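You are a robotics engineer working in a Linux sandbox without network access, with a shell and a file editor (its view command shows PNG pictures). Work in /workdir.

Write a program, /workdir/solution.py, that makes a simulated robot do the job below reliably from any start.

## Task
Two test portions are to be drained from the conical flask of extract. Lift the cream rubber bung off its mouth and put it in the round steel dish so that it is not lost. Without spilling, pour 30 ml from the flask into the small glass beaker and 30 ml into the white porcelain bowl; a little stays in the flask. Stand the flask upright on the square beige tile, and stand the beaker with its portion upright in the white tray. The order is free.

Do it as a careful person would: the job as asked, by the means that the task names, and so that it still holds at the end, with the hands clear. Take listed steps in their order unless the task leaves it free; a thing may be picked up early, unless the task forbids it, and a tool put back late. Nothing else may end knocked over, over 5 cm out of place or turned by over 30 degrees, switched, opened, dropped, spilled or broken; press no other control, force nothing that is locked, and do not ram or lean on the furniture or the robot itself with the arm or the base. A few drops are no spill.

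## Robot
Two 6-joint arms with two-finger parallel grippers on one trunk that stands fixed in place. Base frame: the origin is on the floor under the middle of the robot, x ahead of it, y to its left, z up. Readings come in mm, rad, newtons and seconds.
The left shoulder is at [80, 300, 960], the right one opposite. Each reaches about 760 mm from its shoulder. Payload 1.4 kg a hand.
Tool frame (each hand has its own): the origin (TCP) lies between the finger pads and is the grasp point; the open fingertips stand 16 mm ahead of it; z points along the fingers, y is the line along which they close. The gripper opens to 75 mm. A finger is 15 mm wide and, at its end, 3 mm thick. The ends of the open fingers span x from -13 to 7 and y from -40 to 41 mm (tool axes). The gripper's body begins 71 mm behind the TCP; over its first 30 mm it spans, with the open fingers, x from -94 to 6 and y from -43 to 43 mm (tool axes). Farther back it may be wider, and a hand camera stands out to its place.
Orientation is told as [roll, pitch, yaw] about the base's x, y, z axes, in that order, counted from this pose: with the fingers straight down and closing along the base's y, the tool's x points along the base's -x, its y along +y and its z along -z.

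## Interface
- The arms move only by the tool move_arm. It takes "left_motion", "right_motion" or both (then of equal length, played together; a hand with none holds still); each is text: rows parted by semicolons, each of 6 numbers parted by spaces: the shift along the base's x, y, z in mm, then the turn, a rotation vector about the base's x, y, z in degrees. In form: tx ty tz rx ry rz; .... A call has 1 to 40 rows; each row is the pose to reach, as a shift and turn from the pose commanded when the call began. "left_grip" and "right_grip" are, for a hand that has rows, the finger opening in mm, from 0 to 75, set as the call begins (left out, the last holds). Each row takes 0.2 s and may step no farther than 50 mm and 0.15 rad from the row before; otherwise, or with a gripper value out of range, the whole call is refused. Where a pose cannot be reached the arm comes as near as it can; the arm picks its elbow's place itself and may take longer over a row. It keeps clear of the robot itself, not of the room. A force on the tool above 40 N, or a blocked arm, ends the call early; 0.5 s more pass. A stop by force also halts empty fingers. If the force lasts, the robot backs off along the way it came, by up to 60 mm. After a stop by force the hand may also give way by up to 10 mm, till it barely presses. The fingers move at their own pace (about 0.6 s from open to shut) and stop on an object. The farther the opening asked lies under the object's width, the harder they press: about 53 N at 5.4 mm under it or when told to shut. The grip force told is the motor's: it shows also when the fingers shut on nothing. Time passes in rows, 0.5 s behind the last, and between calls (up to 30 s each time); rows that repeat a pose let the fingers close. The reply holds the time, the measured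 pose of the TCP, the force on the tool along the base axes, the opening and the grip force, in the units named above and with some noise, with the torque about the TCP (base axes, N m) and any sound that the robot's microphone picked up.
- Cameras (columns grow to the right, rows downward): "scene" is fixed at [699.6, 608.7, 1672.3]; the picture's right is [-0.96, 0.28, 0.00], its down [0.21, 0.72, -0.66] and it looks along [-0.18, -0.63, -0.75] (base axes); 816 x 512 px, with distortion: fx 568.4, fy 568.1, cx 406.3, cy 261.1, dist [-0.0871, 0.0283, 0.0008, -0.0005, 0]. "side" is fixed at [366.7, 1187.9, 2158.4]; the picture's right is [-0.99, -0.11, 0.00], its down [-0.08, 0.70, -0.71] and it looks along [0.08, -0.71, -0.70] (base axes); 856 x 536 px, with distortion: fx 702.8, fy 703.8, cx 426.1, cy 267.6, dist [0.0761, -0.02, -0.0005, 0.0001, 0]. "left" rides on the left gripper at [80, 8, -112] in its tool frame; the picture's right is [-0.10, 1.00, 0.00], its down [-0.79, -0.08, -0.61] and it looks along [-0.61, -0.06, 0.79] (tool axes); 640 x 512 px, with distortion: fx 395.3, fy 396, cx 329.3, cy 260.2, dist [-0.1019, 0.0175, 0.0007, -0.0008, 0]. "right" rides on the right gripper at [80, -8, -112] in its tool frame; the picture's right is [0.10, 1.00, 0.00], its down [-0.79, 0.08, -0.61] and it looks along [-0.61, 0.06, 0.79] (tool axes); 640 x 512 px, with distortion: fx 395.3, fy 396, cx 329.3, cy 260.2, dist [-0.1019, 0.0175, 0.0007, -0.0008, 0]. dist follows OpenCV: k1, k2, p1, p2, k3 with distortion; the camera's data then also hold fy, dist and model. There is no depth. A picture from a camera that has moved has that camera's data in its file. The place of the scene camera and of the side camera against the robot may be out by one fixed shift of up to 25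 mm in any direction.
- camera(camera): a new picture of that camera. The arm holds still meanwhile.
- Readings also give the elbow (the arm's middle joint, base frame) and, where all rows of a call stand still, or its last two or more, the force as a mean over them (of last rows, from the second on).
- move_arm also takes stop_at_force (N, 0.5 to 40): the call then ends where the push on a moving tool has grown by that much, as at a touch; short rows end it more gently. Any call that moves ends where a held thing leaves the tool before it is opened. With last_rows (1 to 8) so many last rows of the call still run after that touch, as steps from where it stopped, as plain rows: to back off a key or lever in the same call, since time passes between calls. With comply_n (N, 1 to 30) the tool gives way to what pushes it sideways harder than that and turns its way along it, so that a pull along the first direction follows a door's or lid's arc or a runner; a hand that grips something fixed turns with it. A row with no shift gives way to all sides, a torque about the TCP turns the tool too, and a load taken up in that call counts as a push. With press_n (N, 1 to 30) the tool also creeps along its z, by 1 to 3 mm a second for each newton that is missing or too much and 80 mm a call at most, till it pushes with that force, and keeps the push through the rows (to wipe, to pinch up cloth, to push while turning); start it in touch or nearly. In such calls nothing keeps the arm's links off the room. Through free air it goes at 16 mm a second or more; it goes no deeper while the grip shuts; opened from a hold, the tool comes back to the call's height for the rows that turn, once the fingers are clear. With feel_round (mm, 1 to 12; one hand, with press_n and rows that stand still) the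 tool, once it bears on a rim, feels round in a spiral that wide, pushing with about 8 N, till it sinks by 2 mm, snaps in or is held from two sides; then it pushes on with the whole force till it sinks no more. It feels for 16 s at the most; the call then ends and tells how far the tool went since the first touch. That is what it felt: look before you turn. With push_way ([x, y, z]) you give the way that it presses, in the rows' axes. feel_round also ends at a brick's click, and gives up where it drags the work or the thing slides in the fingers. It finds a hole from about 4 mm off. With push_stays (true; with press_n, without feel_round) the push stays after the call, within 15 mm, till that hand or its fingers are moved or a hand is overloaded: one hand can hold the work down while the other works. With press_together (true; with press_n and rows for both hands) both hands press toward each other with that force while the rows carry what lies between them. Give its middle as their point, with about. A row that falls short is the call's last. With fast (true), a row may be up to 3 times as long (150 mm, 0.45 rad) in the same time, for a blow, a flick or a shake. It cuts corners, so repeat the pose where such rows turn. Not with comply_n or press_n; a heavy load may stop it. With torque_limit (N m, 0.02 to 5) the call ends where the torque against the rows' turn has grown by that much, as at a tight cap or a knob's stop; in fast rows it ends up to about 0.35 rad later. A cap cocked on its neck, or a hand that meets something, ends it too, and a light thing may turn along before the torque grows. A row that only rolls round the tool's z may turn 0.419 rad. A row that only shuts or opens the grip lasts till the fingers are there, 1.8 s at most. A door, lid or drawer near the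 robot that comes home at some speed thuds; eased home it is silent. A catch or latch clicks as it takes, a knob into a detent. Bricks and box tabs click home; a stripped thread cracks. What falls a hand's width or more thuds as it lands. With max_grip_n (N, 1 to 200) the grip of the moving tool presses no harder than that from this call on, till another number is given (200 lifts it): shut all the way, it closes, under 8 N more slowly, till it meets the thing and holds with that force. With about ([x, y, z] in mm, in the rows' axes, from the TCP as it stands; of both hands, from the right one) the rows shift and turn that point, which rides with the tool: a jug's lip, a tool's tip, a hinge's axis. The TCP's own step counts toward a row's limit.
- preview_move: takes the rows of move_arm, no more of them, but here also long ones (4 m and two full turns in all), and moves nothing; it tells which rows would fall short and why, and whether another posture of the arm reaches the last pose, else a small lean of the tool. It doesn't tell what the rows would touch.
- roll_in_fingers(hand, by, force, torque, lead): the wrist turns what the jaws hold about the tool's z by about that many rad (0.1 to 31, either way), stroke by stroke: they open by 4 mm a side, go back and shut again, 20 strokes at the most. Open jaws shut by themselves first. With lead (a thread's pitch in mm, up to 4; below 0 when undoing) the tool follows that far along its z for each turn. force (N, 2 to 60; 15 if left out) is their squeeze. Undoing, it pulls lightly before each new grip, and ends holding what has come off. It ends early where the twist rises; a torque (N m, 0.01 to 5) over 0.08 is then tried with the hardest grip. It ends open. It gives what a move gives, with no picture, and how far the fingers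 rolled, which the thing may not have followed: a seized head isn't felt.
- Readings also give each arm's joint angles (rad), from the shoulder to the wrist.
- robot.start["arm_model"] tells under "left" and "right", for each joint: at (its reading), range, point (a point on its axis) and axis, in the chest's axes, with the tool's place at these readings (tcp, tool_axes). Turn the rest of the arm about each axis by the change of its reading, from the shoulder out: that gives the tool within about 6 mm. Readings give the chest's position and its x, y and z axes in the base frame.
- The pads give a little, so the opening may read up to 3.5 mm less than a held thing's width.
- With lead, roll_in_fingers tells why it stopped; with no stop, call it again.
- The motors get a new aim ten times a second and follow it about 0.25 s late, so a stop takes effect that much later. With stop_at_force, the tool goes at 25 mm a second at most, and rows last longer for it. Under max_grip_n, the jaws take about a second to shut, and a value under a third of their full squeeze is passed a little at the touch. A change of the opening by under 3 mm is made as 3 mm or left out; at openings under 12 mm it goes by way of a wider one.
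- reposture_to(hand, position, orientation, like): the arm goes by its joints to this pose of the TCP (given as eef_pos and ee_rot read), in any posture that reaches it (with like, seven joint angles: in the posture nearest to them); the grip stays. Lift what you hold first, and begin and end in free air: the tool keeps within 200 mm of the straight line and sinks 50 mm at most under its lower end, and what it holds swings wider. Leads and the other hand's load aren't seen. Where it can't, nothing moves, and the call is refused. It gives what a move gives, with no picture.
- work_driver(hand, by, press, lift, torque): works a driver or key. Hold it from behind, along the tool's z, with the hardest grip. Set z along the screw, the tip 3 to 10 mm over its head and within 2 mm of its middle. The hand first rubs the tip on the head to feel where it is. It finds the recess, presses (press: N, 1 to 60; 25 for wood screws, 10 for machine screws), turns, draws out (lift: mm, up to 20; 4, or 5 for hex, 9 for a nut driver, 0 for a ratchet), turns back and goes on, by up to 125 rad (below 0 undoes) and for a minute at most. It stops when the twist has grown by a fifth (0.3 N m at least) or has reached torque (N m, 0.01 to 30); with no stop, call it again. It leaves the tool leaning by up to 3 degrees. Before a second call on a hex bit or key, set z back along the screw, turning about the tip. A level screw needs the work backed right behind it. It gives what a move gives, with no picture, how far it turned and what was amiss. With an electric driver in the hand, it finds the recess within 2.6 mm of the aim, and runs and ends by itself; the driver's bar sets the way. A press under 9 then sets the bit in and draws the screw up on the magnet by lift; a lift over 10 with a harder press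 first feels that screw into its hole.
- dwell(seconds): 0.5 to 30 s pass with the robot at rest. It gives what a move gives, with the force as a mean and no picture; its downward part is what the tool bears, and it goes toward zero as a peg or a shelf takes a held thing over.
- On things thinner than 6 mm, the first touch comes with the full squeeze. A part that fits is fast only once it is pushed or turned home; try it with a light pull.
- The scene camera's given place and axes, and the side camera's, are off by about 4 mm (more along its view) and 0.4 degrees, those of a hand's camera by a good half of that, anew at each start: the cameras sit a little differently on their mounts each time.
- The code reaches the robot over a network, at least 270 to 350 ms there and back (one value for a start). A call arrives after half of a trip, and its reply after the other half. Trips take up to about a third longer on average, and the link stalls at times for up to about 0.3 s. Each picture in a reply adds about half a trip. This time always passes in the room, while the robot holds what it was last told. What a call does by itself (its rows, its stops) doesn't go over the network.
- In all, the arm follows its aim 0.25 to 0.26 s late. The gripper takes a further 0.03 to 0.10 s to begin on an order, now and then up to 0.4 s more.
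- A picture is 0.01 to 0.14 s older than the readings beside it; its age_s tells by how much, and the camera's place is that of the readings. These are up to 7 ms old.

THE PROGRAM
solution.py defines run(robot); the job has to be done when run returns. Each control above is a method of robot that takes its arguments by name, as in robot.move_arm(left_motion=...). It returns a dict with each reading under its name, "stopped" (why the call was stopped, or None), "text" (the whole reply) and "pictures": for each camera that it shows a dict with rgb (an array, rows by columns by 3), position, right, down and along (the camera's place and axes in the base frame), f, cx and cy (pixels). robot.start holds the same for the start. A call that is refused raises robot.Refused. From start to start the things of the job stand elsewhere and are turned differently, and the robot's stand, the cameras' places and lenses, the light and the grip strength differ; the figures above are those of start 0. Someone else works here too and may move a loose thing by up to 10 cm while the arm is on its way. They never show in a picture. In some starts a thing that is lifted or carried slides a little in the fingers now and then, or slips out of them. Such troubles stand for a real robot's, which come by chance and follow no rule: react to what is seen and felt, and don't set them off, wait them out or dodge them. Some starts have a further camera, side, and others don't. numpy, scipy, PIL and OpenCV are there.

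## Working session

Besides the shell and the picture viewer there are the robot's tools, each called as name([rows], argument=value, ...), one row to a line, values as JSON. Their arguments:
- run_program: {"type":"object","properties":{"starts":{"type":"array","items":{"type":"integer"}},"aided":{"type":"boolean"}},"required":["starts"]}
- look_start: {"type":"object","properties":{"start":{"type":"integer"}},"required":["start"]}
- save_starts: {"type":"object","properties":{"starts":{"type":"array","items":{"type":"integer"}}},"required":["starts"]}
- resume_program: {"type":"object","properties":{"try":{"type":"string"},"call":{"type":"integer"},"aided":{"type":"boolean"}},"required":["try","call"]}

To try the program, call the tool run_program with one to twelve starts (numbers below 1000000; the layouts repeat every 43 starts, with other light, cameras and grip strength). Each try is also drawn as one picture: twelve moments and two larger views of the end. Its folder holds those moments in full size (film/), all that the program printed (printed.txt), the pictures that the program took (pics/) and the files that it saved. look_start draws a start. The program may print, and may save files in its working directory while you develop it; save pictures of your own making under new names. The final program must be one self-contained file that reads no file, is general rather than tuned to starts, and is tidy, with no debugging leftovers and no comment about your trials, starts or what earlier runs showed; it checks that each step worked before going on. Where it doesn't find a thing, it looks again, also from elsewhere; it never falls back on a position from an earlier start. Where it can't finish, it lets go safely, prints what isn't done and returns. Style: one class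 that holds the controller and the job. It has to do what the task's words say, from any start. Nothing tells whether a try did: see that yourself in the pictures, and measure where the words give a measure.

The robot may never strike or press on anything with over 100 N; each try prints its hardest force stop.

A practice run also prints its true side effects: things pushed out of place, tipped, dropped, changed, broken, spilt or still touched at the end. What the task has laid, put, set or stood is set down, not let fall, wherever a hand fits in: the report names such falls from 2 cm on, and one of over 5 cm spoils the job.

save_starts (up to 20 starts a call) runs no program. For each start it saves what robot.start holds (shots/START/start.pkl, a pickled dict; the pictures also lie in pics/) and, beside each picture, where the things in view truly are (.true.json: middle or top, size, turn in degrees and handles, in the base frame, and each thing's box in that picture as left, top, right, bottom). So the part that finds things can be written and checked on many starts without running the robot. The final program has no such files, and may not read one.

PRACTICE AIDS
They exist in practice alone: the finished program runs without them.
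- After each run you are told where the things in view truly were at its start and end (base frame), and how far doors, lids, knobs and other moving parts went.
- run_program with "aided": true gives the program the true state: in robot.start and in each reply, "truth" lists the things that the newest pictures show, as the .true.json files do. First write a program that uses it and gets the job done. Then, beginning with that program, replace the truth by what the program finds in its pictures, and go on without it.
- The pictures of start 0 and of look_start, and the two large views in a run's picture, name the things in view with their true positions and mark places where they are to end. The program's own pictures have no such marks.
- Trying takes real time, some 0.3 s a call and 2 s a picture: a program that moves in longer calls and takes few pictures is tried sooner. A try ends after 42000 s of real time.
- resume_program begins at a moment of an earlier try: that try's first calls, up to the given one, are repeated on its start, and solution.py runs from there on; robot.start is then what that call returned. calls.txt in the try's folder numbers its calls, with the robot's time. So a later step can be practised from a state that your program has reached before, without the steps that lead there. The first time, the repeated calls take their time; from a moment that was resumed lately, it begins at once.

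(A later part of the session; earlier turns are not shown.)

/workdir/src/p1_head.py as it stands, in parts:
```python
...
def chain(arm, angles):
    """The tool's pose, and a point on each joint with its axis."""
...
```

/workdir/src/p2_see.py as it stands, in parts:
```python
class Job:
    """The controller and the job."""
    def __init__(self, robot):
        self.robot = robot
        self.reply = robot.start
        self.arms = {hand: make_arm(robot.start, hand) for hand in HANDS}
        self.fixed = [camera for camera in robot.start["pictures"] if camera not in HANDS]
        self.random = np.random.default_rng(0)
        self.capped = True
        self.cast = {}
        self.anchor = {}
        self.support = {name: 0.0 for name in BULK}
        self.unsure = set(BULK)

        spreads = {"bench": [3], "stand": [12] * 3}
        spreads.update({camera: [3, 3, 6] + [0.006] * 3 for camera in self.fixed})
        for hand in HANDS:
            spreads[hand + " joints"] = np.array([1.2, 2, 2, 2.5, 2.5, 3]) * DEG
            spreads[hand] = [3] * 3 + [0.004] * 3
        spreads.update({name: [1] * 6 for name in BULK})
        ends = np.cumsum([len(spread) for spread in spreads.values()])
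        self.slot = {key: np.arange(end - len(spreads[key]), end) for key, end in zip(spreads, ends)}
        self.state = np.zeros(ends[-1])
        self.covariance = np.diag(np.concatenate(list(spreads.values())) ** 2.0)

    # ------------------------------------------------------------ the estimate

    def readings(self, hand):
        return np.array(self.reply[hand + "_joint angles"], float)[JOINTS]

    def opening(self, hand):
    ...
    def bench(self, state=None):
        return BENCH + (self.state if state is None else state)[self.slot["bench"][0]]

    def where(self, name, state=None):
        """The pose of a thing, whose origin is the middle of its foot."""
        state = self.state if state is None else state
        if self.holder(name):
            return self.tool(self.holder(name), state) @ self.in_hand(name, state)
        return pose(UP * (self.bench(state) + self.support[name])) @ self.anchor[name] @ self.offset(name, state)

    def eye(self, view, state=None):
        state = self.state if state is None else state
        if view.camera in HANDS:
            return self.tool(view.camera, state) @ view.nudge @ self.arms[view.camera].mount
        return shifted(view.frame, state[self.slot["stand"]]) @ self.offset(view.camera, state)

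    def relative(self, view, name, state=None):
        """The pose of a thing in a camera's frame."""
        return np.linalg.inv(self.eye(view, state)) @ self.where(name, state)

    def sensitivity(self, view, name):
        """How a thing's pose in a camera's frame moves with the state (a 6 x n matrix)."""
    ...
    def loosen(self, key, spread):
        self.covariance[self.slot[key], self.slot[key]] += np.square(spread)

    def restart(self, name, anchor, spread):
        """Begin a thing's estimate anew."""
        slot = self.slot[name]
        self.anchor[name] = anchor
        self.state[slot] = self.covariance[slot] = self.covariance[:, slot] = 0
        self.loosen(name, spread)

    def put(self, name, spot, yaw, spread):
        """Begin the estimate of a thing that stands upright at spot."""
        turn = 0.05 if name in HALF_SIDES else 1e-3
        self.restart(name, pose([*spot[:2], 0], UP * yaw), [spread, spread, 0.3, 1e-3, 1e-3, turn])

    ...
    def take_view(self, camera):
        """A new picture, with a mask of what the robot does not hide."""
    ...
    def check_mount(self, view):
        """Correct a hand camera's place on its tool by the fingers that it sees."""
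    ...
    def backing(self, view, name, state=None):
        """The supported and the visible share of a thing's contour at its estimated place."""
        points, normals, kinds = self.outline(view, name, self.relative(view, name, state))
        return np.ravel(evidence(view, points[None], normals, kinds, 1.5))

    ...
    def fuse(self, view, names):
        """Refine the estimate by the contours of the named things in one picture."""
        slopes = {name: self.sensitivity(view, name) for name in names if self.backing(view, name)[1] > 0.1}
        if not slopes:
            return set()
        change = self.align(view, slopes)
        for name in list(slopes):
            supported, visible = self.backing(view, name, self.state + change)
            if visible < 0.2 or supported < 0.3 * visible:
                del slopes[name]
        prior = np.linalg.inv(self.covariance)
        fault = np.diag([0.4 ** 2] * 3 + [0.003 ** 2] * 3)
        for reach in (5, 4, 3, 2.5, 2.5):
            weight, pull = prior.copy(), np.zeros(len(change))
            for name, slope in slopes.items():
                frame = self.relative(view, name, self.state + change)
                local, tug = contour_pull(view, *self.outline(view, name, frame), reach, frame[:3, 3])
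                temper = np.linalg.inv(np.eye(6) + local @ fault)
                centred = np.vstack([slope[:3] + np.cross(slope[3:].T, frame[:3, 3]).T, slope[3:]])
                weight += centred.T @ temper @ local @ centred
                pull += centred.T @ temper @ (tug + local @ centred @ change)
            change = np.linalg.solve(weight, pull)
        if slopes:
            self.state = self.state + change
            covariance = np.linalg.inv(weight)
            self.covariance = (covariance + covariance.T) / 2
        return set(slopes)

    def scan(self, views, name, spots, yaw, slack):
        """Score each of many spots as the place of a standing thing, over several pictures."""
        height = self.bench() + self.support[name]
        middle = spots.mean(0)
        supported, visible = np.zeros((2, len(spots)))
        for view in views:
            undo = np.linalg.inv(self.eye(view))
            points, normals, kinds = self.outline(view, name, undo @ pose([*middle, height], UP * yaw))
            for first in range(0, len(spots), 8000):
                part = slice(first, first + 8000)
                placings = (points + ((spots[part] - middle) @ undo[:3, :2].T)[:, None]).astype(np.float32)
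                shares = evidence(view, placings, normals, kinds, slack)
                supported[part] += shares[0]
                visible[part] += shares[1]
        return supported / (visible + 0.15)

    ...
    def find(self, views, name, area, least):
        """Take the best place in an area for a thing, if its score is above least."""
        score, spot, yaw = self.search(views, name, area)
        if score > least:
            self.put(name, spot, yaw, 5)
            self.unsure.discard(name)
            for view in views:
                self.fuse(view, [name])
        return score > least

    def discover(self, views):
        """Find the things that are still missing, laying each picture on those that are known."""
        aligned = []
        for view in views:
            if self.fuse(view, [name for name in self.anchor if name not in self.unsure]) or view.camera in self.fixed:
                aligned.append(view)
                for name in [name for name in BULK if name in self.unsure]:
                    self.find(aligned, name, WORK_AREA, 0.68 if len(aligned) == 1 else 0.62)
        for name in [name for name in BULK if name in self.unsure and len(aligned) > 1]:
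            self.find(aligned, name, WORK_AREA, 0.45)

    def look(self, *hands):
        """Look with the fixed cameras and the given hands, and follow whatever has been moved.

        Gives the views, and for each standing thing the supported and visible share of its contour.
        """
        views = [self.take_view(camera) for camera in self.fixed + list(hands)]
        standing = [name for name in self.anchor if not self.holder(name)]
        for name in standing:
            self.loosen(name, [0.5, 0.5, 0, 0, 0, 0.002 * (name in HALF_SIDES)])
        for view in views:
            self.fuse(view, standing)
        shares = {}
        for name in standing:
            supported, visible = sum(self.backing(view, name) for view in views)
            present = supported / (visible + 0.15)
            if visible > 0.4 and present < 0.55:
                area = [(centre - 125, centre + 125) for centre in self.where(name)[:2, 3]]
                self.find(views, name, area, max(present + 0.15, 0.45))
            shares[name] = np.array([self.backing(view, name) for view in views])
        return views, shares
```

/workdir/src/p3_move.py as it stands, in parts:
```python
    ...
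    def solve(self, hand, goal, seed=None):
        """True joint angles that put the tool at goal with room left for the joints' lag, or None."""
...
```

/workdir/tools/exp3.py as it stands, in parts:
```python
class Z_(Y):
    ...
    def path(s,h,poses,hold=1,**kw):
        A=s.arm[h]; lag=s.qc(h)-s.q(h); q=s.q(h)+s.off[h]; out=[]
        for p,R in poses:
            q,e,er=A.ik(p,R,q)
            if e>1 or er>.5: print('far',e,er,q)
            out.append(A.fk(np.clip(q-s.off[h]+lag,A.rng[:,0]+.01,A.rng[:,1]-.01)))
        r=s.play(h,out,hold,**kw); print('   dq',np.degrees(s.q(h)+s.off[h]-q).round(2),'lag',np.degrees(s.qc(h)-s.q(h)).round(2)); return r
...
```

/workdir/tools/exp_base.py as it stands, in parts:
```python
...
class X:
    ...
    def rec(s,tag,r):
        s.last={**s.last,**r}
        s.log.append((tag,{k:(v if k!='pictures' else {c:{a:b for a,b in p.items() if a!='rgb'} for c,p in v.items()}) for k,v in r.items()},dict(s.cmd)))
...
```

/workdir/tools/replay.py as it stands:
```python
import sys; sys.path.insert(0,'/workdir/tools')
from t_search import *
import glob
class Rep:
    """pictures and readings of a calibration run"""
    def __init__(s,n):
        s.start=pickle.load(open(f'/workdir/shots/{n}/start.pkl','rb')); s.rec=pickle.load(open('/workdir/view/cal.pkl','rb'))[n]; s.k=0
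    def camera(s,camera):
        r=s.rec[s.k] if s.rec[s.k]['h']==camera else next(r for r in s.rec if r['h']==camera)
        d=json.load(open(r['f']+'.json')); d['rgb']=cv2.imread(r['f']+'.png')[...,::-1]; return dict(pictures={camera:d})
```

View /workdir/view/m.png

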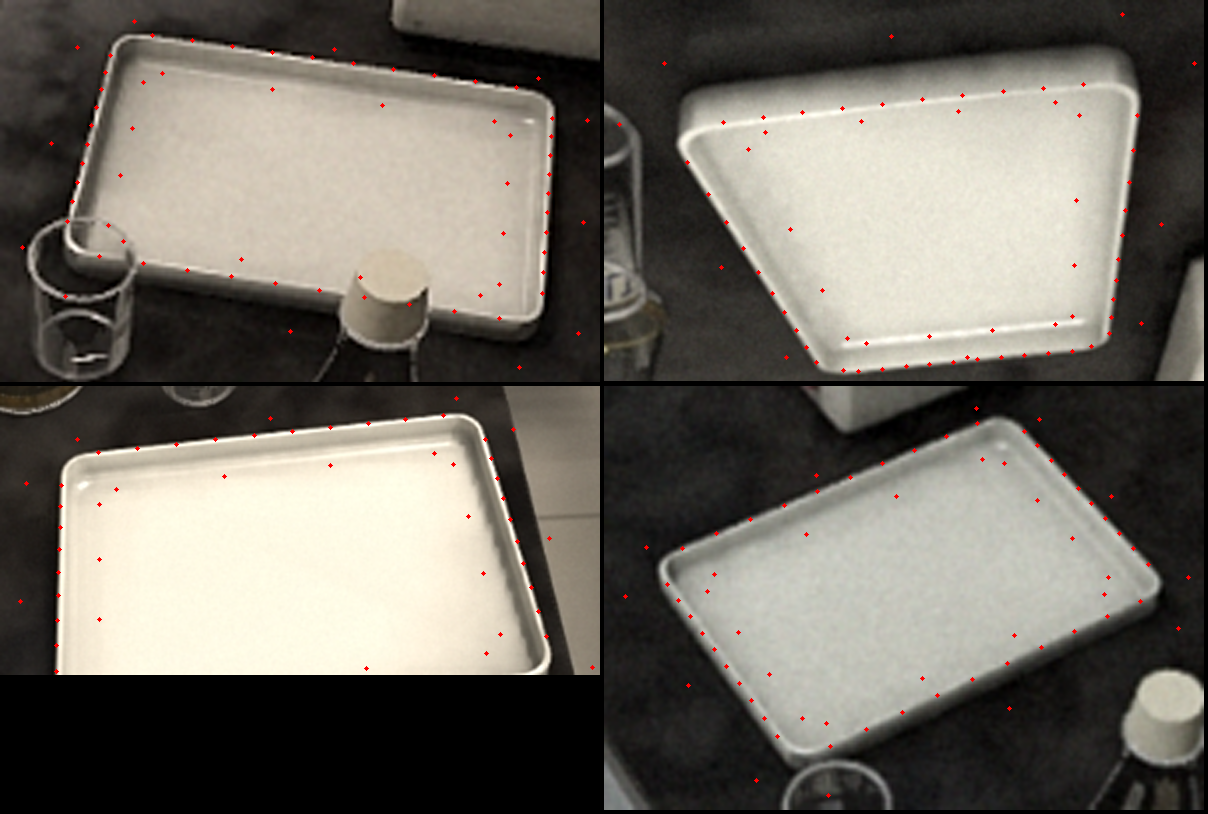

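```bash
cd /workdir; python3 - <<'E'
s=open('src/p2_see.py').read()
s=s.replace('''        self.covariance = np.diag(np.concatenate(list(spreads.values())) ** 2.0)
''','''        self.covariance = np.diag(np.concatenate(list(spreads.values())) ** 2.0)
        for hand in HANDS:
            tool, points, axes = chain(self.arms[hand], self.readings(hand))
            slope = np.zeros((3, len(self.state)))
            slope[:, self.slot[hand + " joints"]] = np.cross(axes, tool[:3, 3] - points).T
            self.pin(slope, 3.5)
''')
s=s.replace('''    def restart(self''','''    def pin(self, slope, spread):
        """Take in that some combinations of the state are right to within spread."""
        shared = slope @ self.covariance
        self.covariance -= shared.T @ np.linalg.solve(shared @ slope.T + spread ** 2 * np.eye(len(slope)), shared)

    def restart(self''')
s=s.replace('''            self.put(name, spot, yaw, 5)
            self.unsure.discard(name)
            for view in views:
                self.fuse(view, [name])
''','''            self.put(name, spot, yaw, 50)
            self.unsure.discard(name)
            for view in sorted(views, key=lambda view: -self.backing(view, name)[0])[:1]:
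                middle, slope = self.relative(view, name)[:3, 3], self.sensitivity(view, name)
                ray = middle / np.linalg.norm(middle)
                self.pin(np.cross(ray, slope[:3].T + np.cross(slope[3:].T, middle)).T, 2.5)
''')
s=s.replace('''            if self.fuse(view, [name for name in self.anchor if name not in self.unsure]) or view.camera in self.fixed:
                aligned.append(view)
                for name in [name for name in BULK if name in self.unsure]:
                    self.find(aligned, name, WORK_AREA, 0.68 if len(aligned) == 1 else 0.62)
        for name in [name for name in BULK if name in self.unsure and len(aligned) > 1]:
            self.find(aligned, name, WORK_AREA, 0.45)
''','''            if self.fuse(view, set(BULK) - self.unsure) or view.camera in self.fixed:
                aligned.append(view)
            least = 0.68 if len(aligned) < 2 else 0.45 if view is views[-1] else 0.62
            found = [name for name in BULK if name in self.unsure and aligned and self.find(aligned, name, WORK_AREA, least)]
            for earlier in aligned:
                self.fuse(earlier, found)
''')
s=s.replace('''                self.find(views, name, area, max(present + 0.15, 0.45))
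''','''                if self.find(views, name, area, max(present + 0.15, 0.45)):
                    for view in views:
                        self.fuse(view, [name])
''')
s=s.replace("slopes = {name: self.sensitivity(view, name) for name in names if","slopes = {name: self.sensitivity(view, name) for name in sorted(names) if")
s=s.replace('''        for view in views:
            self.fuse(view, standing)
''','''        for camera in self.fixed:
            self.loosen(camera, [0.3] * 3 + [3e-4] * 3)
        for view in views:
            self.fuse(view, standing)
''')
open('src/p2_see.py','w').write(s)
E
cat > /tmp/a.py <<'E'
import sys; sys.path.insert(0,'/workdir/tools')
from replay import *
for n in (3,15,25,27,31,35):
  for cams in (['scene','side'],['scene'],['side']):
    R=Rep(n); j=Job(R); X=R.rec[0]['X']; j.reply=R.rec[0]['read']; t=time.time()
    vs=[j.take_view(c) for c in cams+list(HANDS)]
    for v in vs[-2:]: j.check_mount(v)
    j.discover(vs)
    print(n,cams,j.unsure,' '.join('%s %s'%(k[:2],(j.where(k)[:2,3]-X[k][:2]).round(0)) for k in BULK if k in j.anchor),'%.1f'%(j.bench()-788),j.state[j.slot['stand']].round(0),'%.1fs'%(time.time()-t))
E
export OMP_NUM_THREADS=1 OPENBLAS_NUM_THREADS=1; python3 /tmp/a.py | sed 's/np.float64//g'
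```

```text
3 ['scene', 'side'] set() tr [-4.  1.] ti [-1.  3.] bo [-1.  2.] di [0. 2.] fl [-1.  1.] be [-2.  2.] 1.2 [  7.   2. -16.] 3.1s
3 ['scene'] set() tr [-3.  1.] ti [-1.  2.] bo [-1.  2.] di [0. 2.] fl [-1.  1.] be [-1.  2.] 1.1 [ 10.  -5. -18.] 2.5s
3 ['side'] set() tr [10. -3.] ti [ 2. -0.] bo [ 2. -1.] di [ 2. -1.] fl [ 2. -2.] be [ 3. -1.] 0.4 [ -1.   5. -13.] 2.8s
15 ['scene', 'side'] set() tr [10.  2.] ti [3. 0.] bo [2. 0.] di [ 2. -2.] fl [3. 1.] be [2. 1.] 1.0 [-2.  3.  2.] 5.5s
15 ['scene'] set() tr [11.  1.] ti [ 4. -1.] bo [3. 0.] di [ 2. -3.] fl [3. 0.] be [3. 1.] 0.9 [-2.  2. -2.] 3.7s
15 ['side'] set() tr [-1. -0.] ti [0. 1.] bo [0. 1.] di [ 1. -0.] fl [-1.  2.] be [0. 0.] 1.6 [ -4.   2. -14.] 3.7s
25 ['scene', 'side'] set() tr [12. -1.] ti [2. 1.] bo [ 2. -0.] di [ 1. -1.] fl [2. 1.] be [ 2. -1.] 0.3 [ -2.   0. -13.] 2.8s
25 ['scene'] set() tr [10. -1.] ti [3. 1.] bo [ 2. -0.] di [ 1. -1.] fl [3. 1.] be [ 3. -0.] 0.2 [-3.  2. -8.] 2.6s
25 ['side'] set() tr [14. -3.] ti [ 1. -2.] bo [ 1. -1.] di [ 0. -2.] fl [ 3. -2.] be [ 1. -3.] 0.4 [  2.  -4. -14.] 2.8s
27 ['scene', 'side'] set() tr [-2.  1.] ti [1. 3.] bo [0. 1.] di [ 1. -0.] fl [-0.  0.] be [0. 2.] 0.8 [  6.   1. -18.] 4.0s
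27 ['scene'] set() tr [-2.  1.] ti [2. 4.] bo [0. 1.] di [1. 0.] fl [-1.  0.] be [0. 1.] 1.0 [  7.   1. -21.] 4.4s
27 ['side'] set() tr [-0.  1.] ti [-1.  3.] bo [0. 1.] di [ 0. -0.] fl [-0.  0.] be [1. 1.] 0.5 [  2.   3. -14.] 5.3s
31 ['scene', 'side'] set() tr [2. 5.] ti [4. 9.] bo [2. 6.] di [2. 8.] fl [1. 7.] be [3. 6.] 0.4 [ 1.  9. -9.] 2.8s
31 ['scene'] set() tr [-4.  3.] ti [2. 6.] bo [-0.  0.] di [2. 3.] fl [-1.  5.] be [-1. -0.] 0.1 [ 5.  3. -8.] 2.6s
31 ['side'] set() tr [-1. -2.] ti [-1. -3.] bo [ 1. -2.] di [ 3. -0.] fl [ 1. -0.] be [ 1. -2.] -0.4 [ -6.  -0. -11.] 3.3s
35 ['scene', 'side'] set() tr [ 4. -3.] ti [ 5. -3.] bo [ 4. -2.] di [ 4. -2.] fl [ 3. -2.] be [ 4. -2.] -1.8 [  7.  -2. -20.] 4.3s
35 ['scene'] set() tr [ 3. -3.] ti [ 5. -3.] bo [ 4. -2.] di [ 4. -2.] fl [ 3. -2.] be [ 4. -3.] -1.2 [  8.   1. -23.] 4.0s
35 ['side'] set() tr [ 3. -3.] ti [ 2. -3.] bo [ 2. -2.] di [ 1. -2.] fl [ 1. -3.] be [ 2. -3.] -1.6 [  9.  -4. -15.] 3.4s
```

```bash
cd /workdir; ls; ls src tools runs; wc -l src/*; cat src/p1_head.py
```

```text
pics
runs
shots
solution.py
src
start0
tools
view
runs:
003_start0
004_start0
005_start0
006_start0
007_start0
008_start15
008_start25
008_start27
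008_start3
008_start31
008_start35
009_start15
009_start25
009_start27
009_start3
009_start31
009_start35

src:
p1_head.py
p2_see.py
p3_move.py

tools:
cal1.py
cal2.py
cal3.py
cal_finger.py
crop.py
dog.py
e_cal.py
e_grasp.py
exp2.py
exp3.py
exp_base.py
fit0.py
kin.py
list.py
mk.sh
mock0.py
mont.py
replay.py
t_search.py
t_show.py
vis0.py
  404 src/p1_head.py
  317 src/p2_see.py
  176 src/p3_move.py
  897 total
"""Drain two 30 ml portions from a conical flask with a two-armed robot.

Lengths are in mm and poses are 4 x 4 matrices in the base frame. One Kalman filter holds the
places of the things together with the errors of the cameras and of the arms' joint readings;
every picture refines it by fitting the things' contours.
"""
from types import SimpleNamespace

import cv2
import numpy as np

UP = np.array([0.0, 0.0, 1.0])
HANDS = ("left", "right")
JOINTS = [0, 1, 3, 4, 5, 6]
DEG = np.pi / 180

# The bench: height of its top, and the part of it where the job's things are looked for.
BENCH = 788.0
WORK_AREA = ((430, 880), (-440, 480))

# Each thing as a stack of (half width, height), the widest first; all but two are round.
BULK = {
    "tray": [(90, 22)],
    "tile": [(75, 12)],
    "bowl": [(43, 33)],
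    "dish": [(43, 34)],
    "flask": [(41, 45), (33, 75), (26, 105), (20, 138)],
    "beaker": [(28, 72)],
}
HALF_SIDES = {"tray": (129.8, 89.8), "tile": (74.8, 74.8)}
FLASK_HEIGHT, BUNG_HEIGHT = 138.0, 26.0

# Kinds of contour: bright inside and dark outside, a thin bright line, an edge of either sense;
# then the tints that the inside and the surroundings of a thing may have.
STEP, LINE, EDGE, WHITE, BEIGE, AMBER, STEEL, DARK = range(8)

# The arm: stiffness (N mm / rad) and friction (as an angle of lag) of its joints.
STIFFNESS = np.array([80e3, 80e3, 80e3, 10e3, 10e3, 10e3])
FRICTION = np.array([0.18, 0.65, 0.5, 0.4, 0.32, 0.3]) * DEG
ARM_GAP = 35.0
# Corners of a finger (tool x, distance from its pad, tool z).
FINGER = np.array([[4, 0, 17], [-7, 0, 16], [-7, 3, 16], [3, 8, -7], [-22, 0, 0], [-22, 6, 0],
                   [-36, 0, -19], [-36, 12, -19], [4, 16, -30], [-52, 0, -43], [-52, 20, -43],
                   [5, 25, -52], [4, 25, -65], [4, 0, -62], [-30, 25, -62], [-65, 25, -62],
                   [-65, 0, -62]], float)
# The outer and the inner edge of a finger as its camera sees them.
FINGER_EDGES = (np.array([[6.1, 21.1, -44.9], [5.9, 7.4, -11.4], [5.9, 2.9, 13.6]]),
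                np.array([[-7.7, 0, 12.9], [-15.6, 0, 4.5], [-20.6, 0, -2.7], [-38.7, 0, -32.7]]))
# The rest of the hand, with its camera, as balls (tool x, y, z, radius).
HAND_BALLS = np.array([[x, y, -84, 15] for x in (-8, -44, -80) for y in (-36, 0, 36)]
                      + [[-43, 0, z, 34] for z in (-120, -150, -180)]
                      + [[80, 0, -116, 25], [50, 0, -125, 10], [20, 0, -135, 10]], float)


# ---------------------------------------------------------------- geometry

def rotation(vector):
    return cv2.Rodrigues(np.asarray(vector, float))[0]


def rotation_vector(matrix):
    return cv2.Rodrigues(np.ascontiguousarray(matrix[:3, :3]))[0].ravel()


def pose(position=(0, 0, 0), turn=(0, 0, 0)):
    """A pose from a position and a rotation vector or matrix."""
    result = np.eye(4)
    result[:3, :3] = turn if np.ndim(turn) == 2 else rotation(turn)
    result[:3, 3] = position
    return result


def apply(frame, points):
    return points @ frame[:3, :3].T + frame[:3, 3]


def shifted(frame, shift):
    return pose(shift) @ frame


def gap(goal, frame):
    """The shift and the rotation vector that take frame to goal."""
    return np.r_[goal[:3, 3] - frame[:3, 3], rotation_vector(goal[:3, :3] @ frame[:3, :3].T)]


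def pointing(heading, dip):
    """Tool axes for fingers that point along a heading, dip below level, and close sideways."""
    return rotation(UP * heading) @ rotation([0, dip - np.pi / 2, 0]) @ np.diag([-1.0, 1.0, -1.0])


def read_pose(reply, hand):
    roll, pitch, yaw = reply[hand + "_ee_rot"]
    axes = rotation(UP * yaw) @ rotation([0, pitch, 0]) @ rotation([roll, 0, 0])
    return pose(reply[hand + "_eef_pos"], axes @ pointing(0, np.pi / 2))


def squared_up(axes):
    """The rotation nearest to three rounded axes."""
    left, _, right = np.linalg.svd(np.transpose(axes))
    return left @ right


def camera_pose(picture):
    return pose(picture["position"], squared_up([picture[k] for k in ("right", "down", "along")]))


def make_arm(start, hand):
    """The chain of one arm in the base frame, with its camera's place on the tool."""
    model = start["arm_model"][hand]
    chest = pose(start["chest position"], squared_up(start["chest axes"]))
    axes = np.array(model["axis"], float)[JOINTS] @ chest[:3, :3].T
    limits = np.array(model["range"], float)[JOINTS] + [0.03, -0.03]
    limits[2, 0] = 0.45
    mount = np.linalg.inv(read_pose(start, hand)) @ camera_pose(start["pictures"][hand])
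    return SimpleNamespace(
        zero=np.array(model["at"], float)[JOINTS], limits=limits,
        points=apply(chest, np.array(model["point"], float)[JOINTS]),
        axes=axes / np.linalg.norm(axes, axis=1)[:, None],
        home=chest @ pose(model["tcp"], squared_up(model["tool_axes"])),
        told_mount=mount, mount=mount, aim=np.array(model["at"], float)[JOINTS], held=None, weight=0.0)


def chain(arm, angles):
    """The tool's pose, and a point on each joint with its axis."""
    turn, shift = np.eye(3), np.zeros(3)
    points, axes = np.empty((6, 3)), np.empty((6, 3))
    for i in range(6):
        points[i], axes[i] = turn @ arm.points[i] + shift, turn @ arm.axes[i]
        turn = turn @ rotation(arm.axes[i] * (angles[i] - arm.zero[i]))
        shift = points[i] - turn @ arm.points[i]
    return pose(shift, turn) @ arm.home, points, axes


def solve_arm(arm, goal, angles):
    """Joint angles that bring the tool nearest to goal, and whether they reach it."""
    scale = np.array([1, 1, 1, 200, 200, 200])
    for _ in range(30):
        tool, points, axes = chain(arm, angles)
        error = gap(goal, tool) * scale
        if np.linalg.norm(error) < 0.05:
            break
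        slope = np.c_[np.cross(axes, tool[:3, 3] - points), axes].T * scale[:, None]
        step = np.linalg.solve(slope.T @ slope + 20 * np.eye(6), slope.T @ error)
        moved = np.clip(angles + step / max(1, np.abs(step).max() / 0.4), *arm.limits.T)
        if np.abs(moved - angles).max() < 2e-5:
            break
        angles = moved
    return angles, np.linalg.norm(error) < 0.5


def swing(base, start, goal):
    """Poses from start to goal on a way that swings round the upright axis through base."""
    ends = []
    for frame in (start, goal):
        heading = np.arctan2(*(frame[1::-1, 3] - base[1::-1]))
        ends.append((heading, np.linalg.inv(pose(base, UP * heading)) @ frame))
    (first, near), (last, far) = ends
    change, direct = gap(far, near), gap(goal, start)
    count = int(max(np.linalg.norm(direct[:3]) / 15, np.linalg.norm(direct[3:]) / 0.08)) + 1
    return [pose(base, UP * (first + share * (last - first)))
            @ pose(near[:3, 3] + share * change[:3], rotation(share * change[3:]) @ near[:3, :3])
            for share in np.arange(1, count + 1) / count]


def paced(arm, path, speed):
    """A joint path resampled into rows that ease in and out; speed is in mm a row."""
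    path = np.array(path)
    tools = [chain(arm, angles)[0] for angles in path]
    steps = [gap(after, before) for before, after in zip(tools, tools[1:])]
    lengths = [max(np.linalg.norm(step[:3]), 300 * np.linalg.norm(step[3:]), 1e-6) for step in steps]
    way = np.r_[0, np.cumsum(lengths)]
    count = max(int(way[-1] / speed) + 4, 4)
    pace = np.minimum(np.minimum(np.arange(count), np.arange(count)[::-1]) + 1, 4)
    marks = np.cumsum(pace) / pace.sum() * way[-1]
    return np.array([np.interp(marks, way, joint) for joint in path.T]).T


def finger_points(opening, side):
    return (FINGER + [0, opening / 2, 0]) * [1, side, 1]


def hand_balls(opening):
    """Balls (x, y, z, radius) that cover the hand, in the tool's frame."""
    corners = np.vstack([finger_points(opening, side) for side in (1, -1)])
    return np.vstack([np.c_[corners, np.ones(len(corners))], HAND_BALLS])


def link_balls(points):
    """Balls that cover the links between the joints."""
    share = np.linspace(0, 1, 6)[:, None]
    centres = np.vstack([points[i] + share * (points[i + 1] - points[i]) for i in range(1, 5)])
    return np.c_[centres, np.full(len(centres), 42.0)]


def moved_balls(frame, balls):
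    return np.c_[apply(frame, balls[:, :3]), balls[:, 3]]


def thing_balls(name):
    """Balls that cover a carried thing, in its own frame."""
    levels = {"flask": [(33, 8, 8), (24, 35, 12), (14, 70, 14), (4, 100, 15), (14, 134, 5)],
              "beaker": [(19, 6, 6), (15, 35, 11), (22, 67, 6)]}[name]
    return np.vstack([np.c_[ring(radius, height, 0, 10)[:, :3], np.full(10, size)]
                      for radius, height, size in levels])


# ---------------------------------------------------------------- contours and pictures

def ring(radius, height, kind, count=40):
    """Rows of point, tangent and kind along a level circle."""
    angle = (np.arange(count) + 0.5) * 2 * np.pi / count
    cos, sin, one = np.cos(angle), np.sin(angle), np.ones(count)
    return np.c_[radius * cos, radius * sin, height * one, -sin, cos, 0 * one, kind * one]


def flanks(low, high, eye, kind, count):
    """The two side outlines of a cone between two (radius, height) circles."""
    radius, height = np.linspace(low, high, count).T
    taper = (high[0] - low[0]) / (high[1] - low[1])
    spread = np.arccos(np.clip((low[0] - taper * (low[1] - eye[2])) / np.hypot(*eye[:2]), -1, 1))
    rows = []
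    for side in (1, -1):
        angle = np.arctan2(eye[1], eye[0]) + side * spread
        out = np.array([np.cos(angle), np.sin(angle)])
        rows.append(np.c_[np.outer(radius, out), height,
                          np.tile([*(side * taper * out), side, kind], (count, 1))])
    return np.vstack(rows)


def rectangle(half_sides, height, corner, kind, count):
    """Rows along the sides of a level rectangle, short of its corners."""
    rows = []
    for k in range(4):
        out, along = rotation(UP * k * np.pi / 2).T[:2]
        reach = half_sides[1 - k % 2] - corner
        points = out * half_sides[k % 2] + np.outer(np.linspace(-reach, reach, count), along)
        rows.append(np.c_[points + UP * height, np.tile([*along, kind], (count, 1))])
    return np.vstack(rows)


def facing(rows, eye):
    """For each row of a level contour, the cosine between its outward side and the eye."""
    towards = eye[:2] - rows[:, :2]
    return (rows[:, 4] * towards[:, 0] - rows[:, 3] * towards[:, 1]) / np.hypot(*towards.T)


def contour(name, eye, capped):
    """The contours and tints that a thing shows to an eye, both in the thing's own frame."""
    if name == "tray":
        return np.vstack([rectangle(HALF_SIDES[name], 21, 22, STEP, 10), rectangle((108, 68), 12, 10, WHITE, 4),
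                          rectangle((152, 112), 10, 30, DARK, 3)])
    if name == "tile":
        rows = rectangle(HALF_SIDES[name], 12, 6, STEP, 10)
        rows[facing(rows, eye) > 0, 2] = 0.8
        return np.vstack([rows, rectangle((60, 60), 12, 10, BEIGE, 5)])
    if name == "bowl":
        return np.vstack([ring(41.9, 32.5, STEP), ring(34, 32, WHITE, 20)])
    if name == "dish":
        return np.vstack([ring(42, 33.8, STEP), ring(39.5, 34, STEEL, 16), ring(22, 34, STEEL, 12),
                          ring(54, 22, DARK, 12)])
    if name == "beaker":
        return np.vstack([ring(26.3, 70.9, LINE, 28), ring(22.3, 1.6, LINE, 32)])
    base, extract = ring(36.9, 1.8, LINE), ring(37, 8, AMBER, 36)
    parts = [base[facing(base, eye) > 0.3], extract[facing(extract, eye) > -0.1],
             flanks((37.5, 22), (21.5, 90), eye, EDGE, 5)]
    if not capped:
        return np.vstack(parts + [ring(18.3, 136.8, LINE, 24)])
    top = ring(15.8, 164, EDGE, 20)
    skyline = (facing(top, eye) < 0) == (eye[2] > 164)
    return np.vstack(parts + [top[skyline], flanks((18.6, 142), (16.3, 161), eye, EDGE, 5), ring(9, 154, WHITE, 10)])


def finger_contour(opening):
    """The edges of both dark fingers, in the tool's frame."""
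    rows = []
    for side in (1, -1):
        for edge in FINGER_EDGES:
            corners = (edge + [0, opening / 2, 0]) * [1, side, 1]
            for start, end in zip(corners, corners[1:]):
                count = int(np.linalg.norm(end - start) / 4) + 1
                points = np.linspace(start, end, count + 2)[1:-1]
                rows.append(np.c_[points, np.tile([*(side * (start - end) / 30), STEP], (count, 1))])
    return np.vstack(rows)


def tints(brightness, yellowness):
    """For each pixel, how well it has each tint, from the log of its share of white and its colour."""
    bright, yellow = (brightness + 0.75) / 0.25, (yellowness - 0.075) / 0.03
    maps = [np.minimum(bright, 1 - yellow), np.minimum(bright, yellow),
            np.minimum((-0.5 - brightness) / 0.25, (yellowness - 0.05) / 0.06),
            np.minimum.reduce([(brightness + 1.4) / 0.25, (-0.2 - brightness) / 0.2, -yellow]),
            (-0.9 - brightness) / 0.3]
    return [np.clip(tint, -0.5, 1) for tint in maps]


def project(view, points):
    """Pixels of points that are given in the camera's frame."""
    depth = np.maximum(points[..., 2], 1e-3)
    x, y = np.clip(points[..., 0] / depth, -3, 3), np.clip(points[..., 1] / depth, -3, 3)
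    k1, k2, p1, p2 = view.distortion[:4]
    square = np.minimum(x * x + y * y, 1.5)
    radial = 1 + square * (k1 + k2 * square)
    return np.stack([(x * radial + 2 * p1 * x * y + p2 * (square + 2 * x * x)) * view.focal[0] + view.centre[0],
                     (y * radial + 2 * p2 * x * y + p1 * (square + 2 * y * y)) * view.focal[1] + view.centre[1]], -1)


def sample(image, pixels):
    """Values of an image at pixels; zero outside."""
    grid = pixels.astype(np.float32).reshape(-1, pixels.shape[-2], 2)
    values = cv2.remap(image, grid, None, cv2.INTER_LINEAR, borderMode=cv2.BORDER_CONSTANT)
    return values.reshape(pixels.shape[:-1] + image.shape[2:])


def trace(view, rows, frame):
    """Contour rows as a view has them: points in the camera's frame, outward normals and kinds."""
    points = apply(frame, rows[:, :3])
    tangent = project(view, points + 0.1 * rows[:, 3:6] @ frame[:3, :3].T) - project(view, points)
    tangent /= np.linalg.norm(tangent, axis=1)[:, None] + 1e-9
    return points, np.c_[-tangent[:, 1], tangent[:, 0]], rows[:, 6].astype(int)


def evidence(view, points, normals, kinds, slack):
    """How well a picture bears out each of many placings of a contour, allowing slack mm of error.

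    Gives the supported share and the visible share of the contour. The support counts only as far
    as the edges and each of the tints agree.
    """
    scale = view.focal[0] / max(np.median(points[..., 2]), 60)
    shade = cv2.GaussianBlur(view.shade, (0, 0), np.clip(0.5 * slack * scale, 0.5, 5))
    pixels = project(view, points)
    reach = normals * np.clip((slack + 1.5) * scale, 1.8, 30)
    inner, middle, outer = (sample(shade, pixels + k * reach) for k in (-1, 0, 1))
    step = (inner - outer) / 0.5
    line = (middle - np.maximum(inner, outer)) / 0.2
    response = np.where(kinds == STEP, step, np.where(kinds == LINE, line, np.maximum(np.abs(step), line)))
    response = np.clip(response, -0.2, 1)
    for kind in set(kinds[kinds >= WHITE]):
        response[:, kinds == kind] = sample(view.tints[kind - WHITE], pixels[:, kinds == kind])
    visible = sample(view.clear, pixels) * (points[..., 2] > 40)
    groups = np.array([np.maximum(kinds, EDGE) == kind for kind in set(np.maximum(kinds, EDGE))], float).T
    whole = (response * visible).sum(-1) / (visible.sum(-1) + 1e-6)
    weakest = (((response * visible) @ groups + whole[:, None]) / (visible @ groups + 1)).min(-1)
    return (whole + weakest) / 2 * visible.mean(-1), visible.mean(-1)


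def edge_offsets(view, points, normals, kinds, reach):
    """For each contour point, how far along its normal the picture has the contour; nan for none."""
    pixels = project(view, points)
    steps = np.arange(-reach, reach + 0.01, 0.5)
    tangents = np.c_[normals[:, 1], -normals[:, 0]]

    def profile(extra):
        spots = pixels[:, None] + normals[:, None] * (steps + np.reshape(extra, (-1, 1)))[..., None]
        return sum(sample(view.grey, spots + k * tangents[:, None]) for k in (-1.2, 0, 1.2)) / 3

    width = np.clip(1.8 * view.focal[0] / np.maximum(points[:, 2], 40), 1.5, 6)
    inner, outer = profile(-width), profile(width)
    line = profile(0) - (inner + outer) / 2 - np.abs(inner - outer) / 4
    step = profile(-0.8) - profile(0.8)
    response = np.where(kinds[:, None] == LINE, line, np.where(kinds[:, None] == STEP, step, np.abs(step)))
    before, peak, after = response[:, :-2], response[:, 1:-1], response[:, 2:]
    merit = ((peak >= before) & (peak > after) & (peak > 4)) * np.sqrt(np.abs(peak))
    merit *= np.exp(-(steps[1:-1] / reach) ** 2)
    best = np.arange(len(points)), merit.argmax(1)
    bend = np.minimum(before[best] - 2 * peak[best] + after[best], -1e-6)
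    offsets = steps[1:-1][best[1]] + 0.25 * np.clip((before[best] - after[best]) / bend, -1, 1)
    usable = (merit[best] > 0) & (sample(view.clear, pixels) > 0.9) & (points[:, 2] > 40) & (kinds < WHITE)
    return np.where(usable, offsets, np.nan)


def contour_pull(view, points, normals, kinds, reach, pivot):
    """Normal equations for the shift, and the turn about pivot, that lay a contour on a picture."""
    offsets = edge_offsets(view, points, normals, kinds, reach)
    good = np.isfinite(offsets)
    points, normals, offsets = points[good], normals[good], offsets[good]
    moves = project(view, points + np.eye(3)[:, None] * 0.1) - project(view, points)
    across = (moves * normals).sum(-1).T / 0.1
    rows = np.c_[across, np.cross(points - pivot, across)]
    trust = 1.2 / (1 + (3 * offsets / reach) ** 2)
    return rows.T @ (rows * trust[:, None]), rows.T @ (trust * offsets)


def drift(points, twists):
    """Points after small motions (shift, rotation vector) of their frame; one set per motion."""
    return points + twists[:, None, :3] + np.cross(twists[:, None, 3:], points)


def footprint_distance(name, frame, spots):
    """Level distance from spots to the footprint of a thing; negative inside."""
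    local = (spots[..., :2] - frame[:2, 3]) @ frame[:2, :2]
    if name in HALF_SIDES:
        return (np.abs(local) - HALF_SIDES[name]).max(-1)
    return np.linalg.norm(local, axis=-1) - BULK[name][0][0]


def ball_distance(name, frame, balls, extra_height=0.0):
    """The least distance from balls to a standing thing."""
    aside = footprint_distance(name, frame, balls) + BULK[name][0][0]
    radii, heights = np.array(BULK[name], float).T
    heights[-1] += extra_height
    out, over = aside[:, None] - radii, balls[:, 2:3] - frame[2, 3] - heights
    distance = np.where((out > 0) & (over > 0), np.hypot(out, over), np.maximum(out, over))
    return (distance - balls[:, 3:]).min()
```

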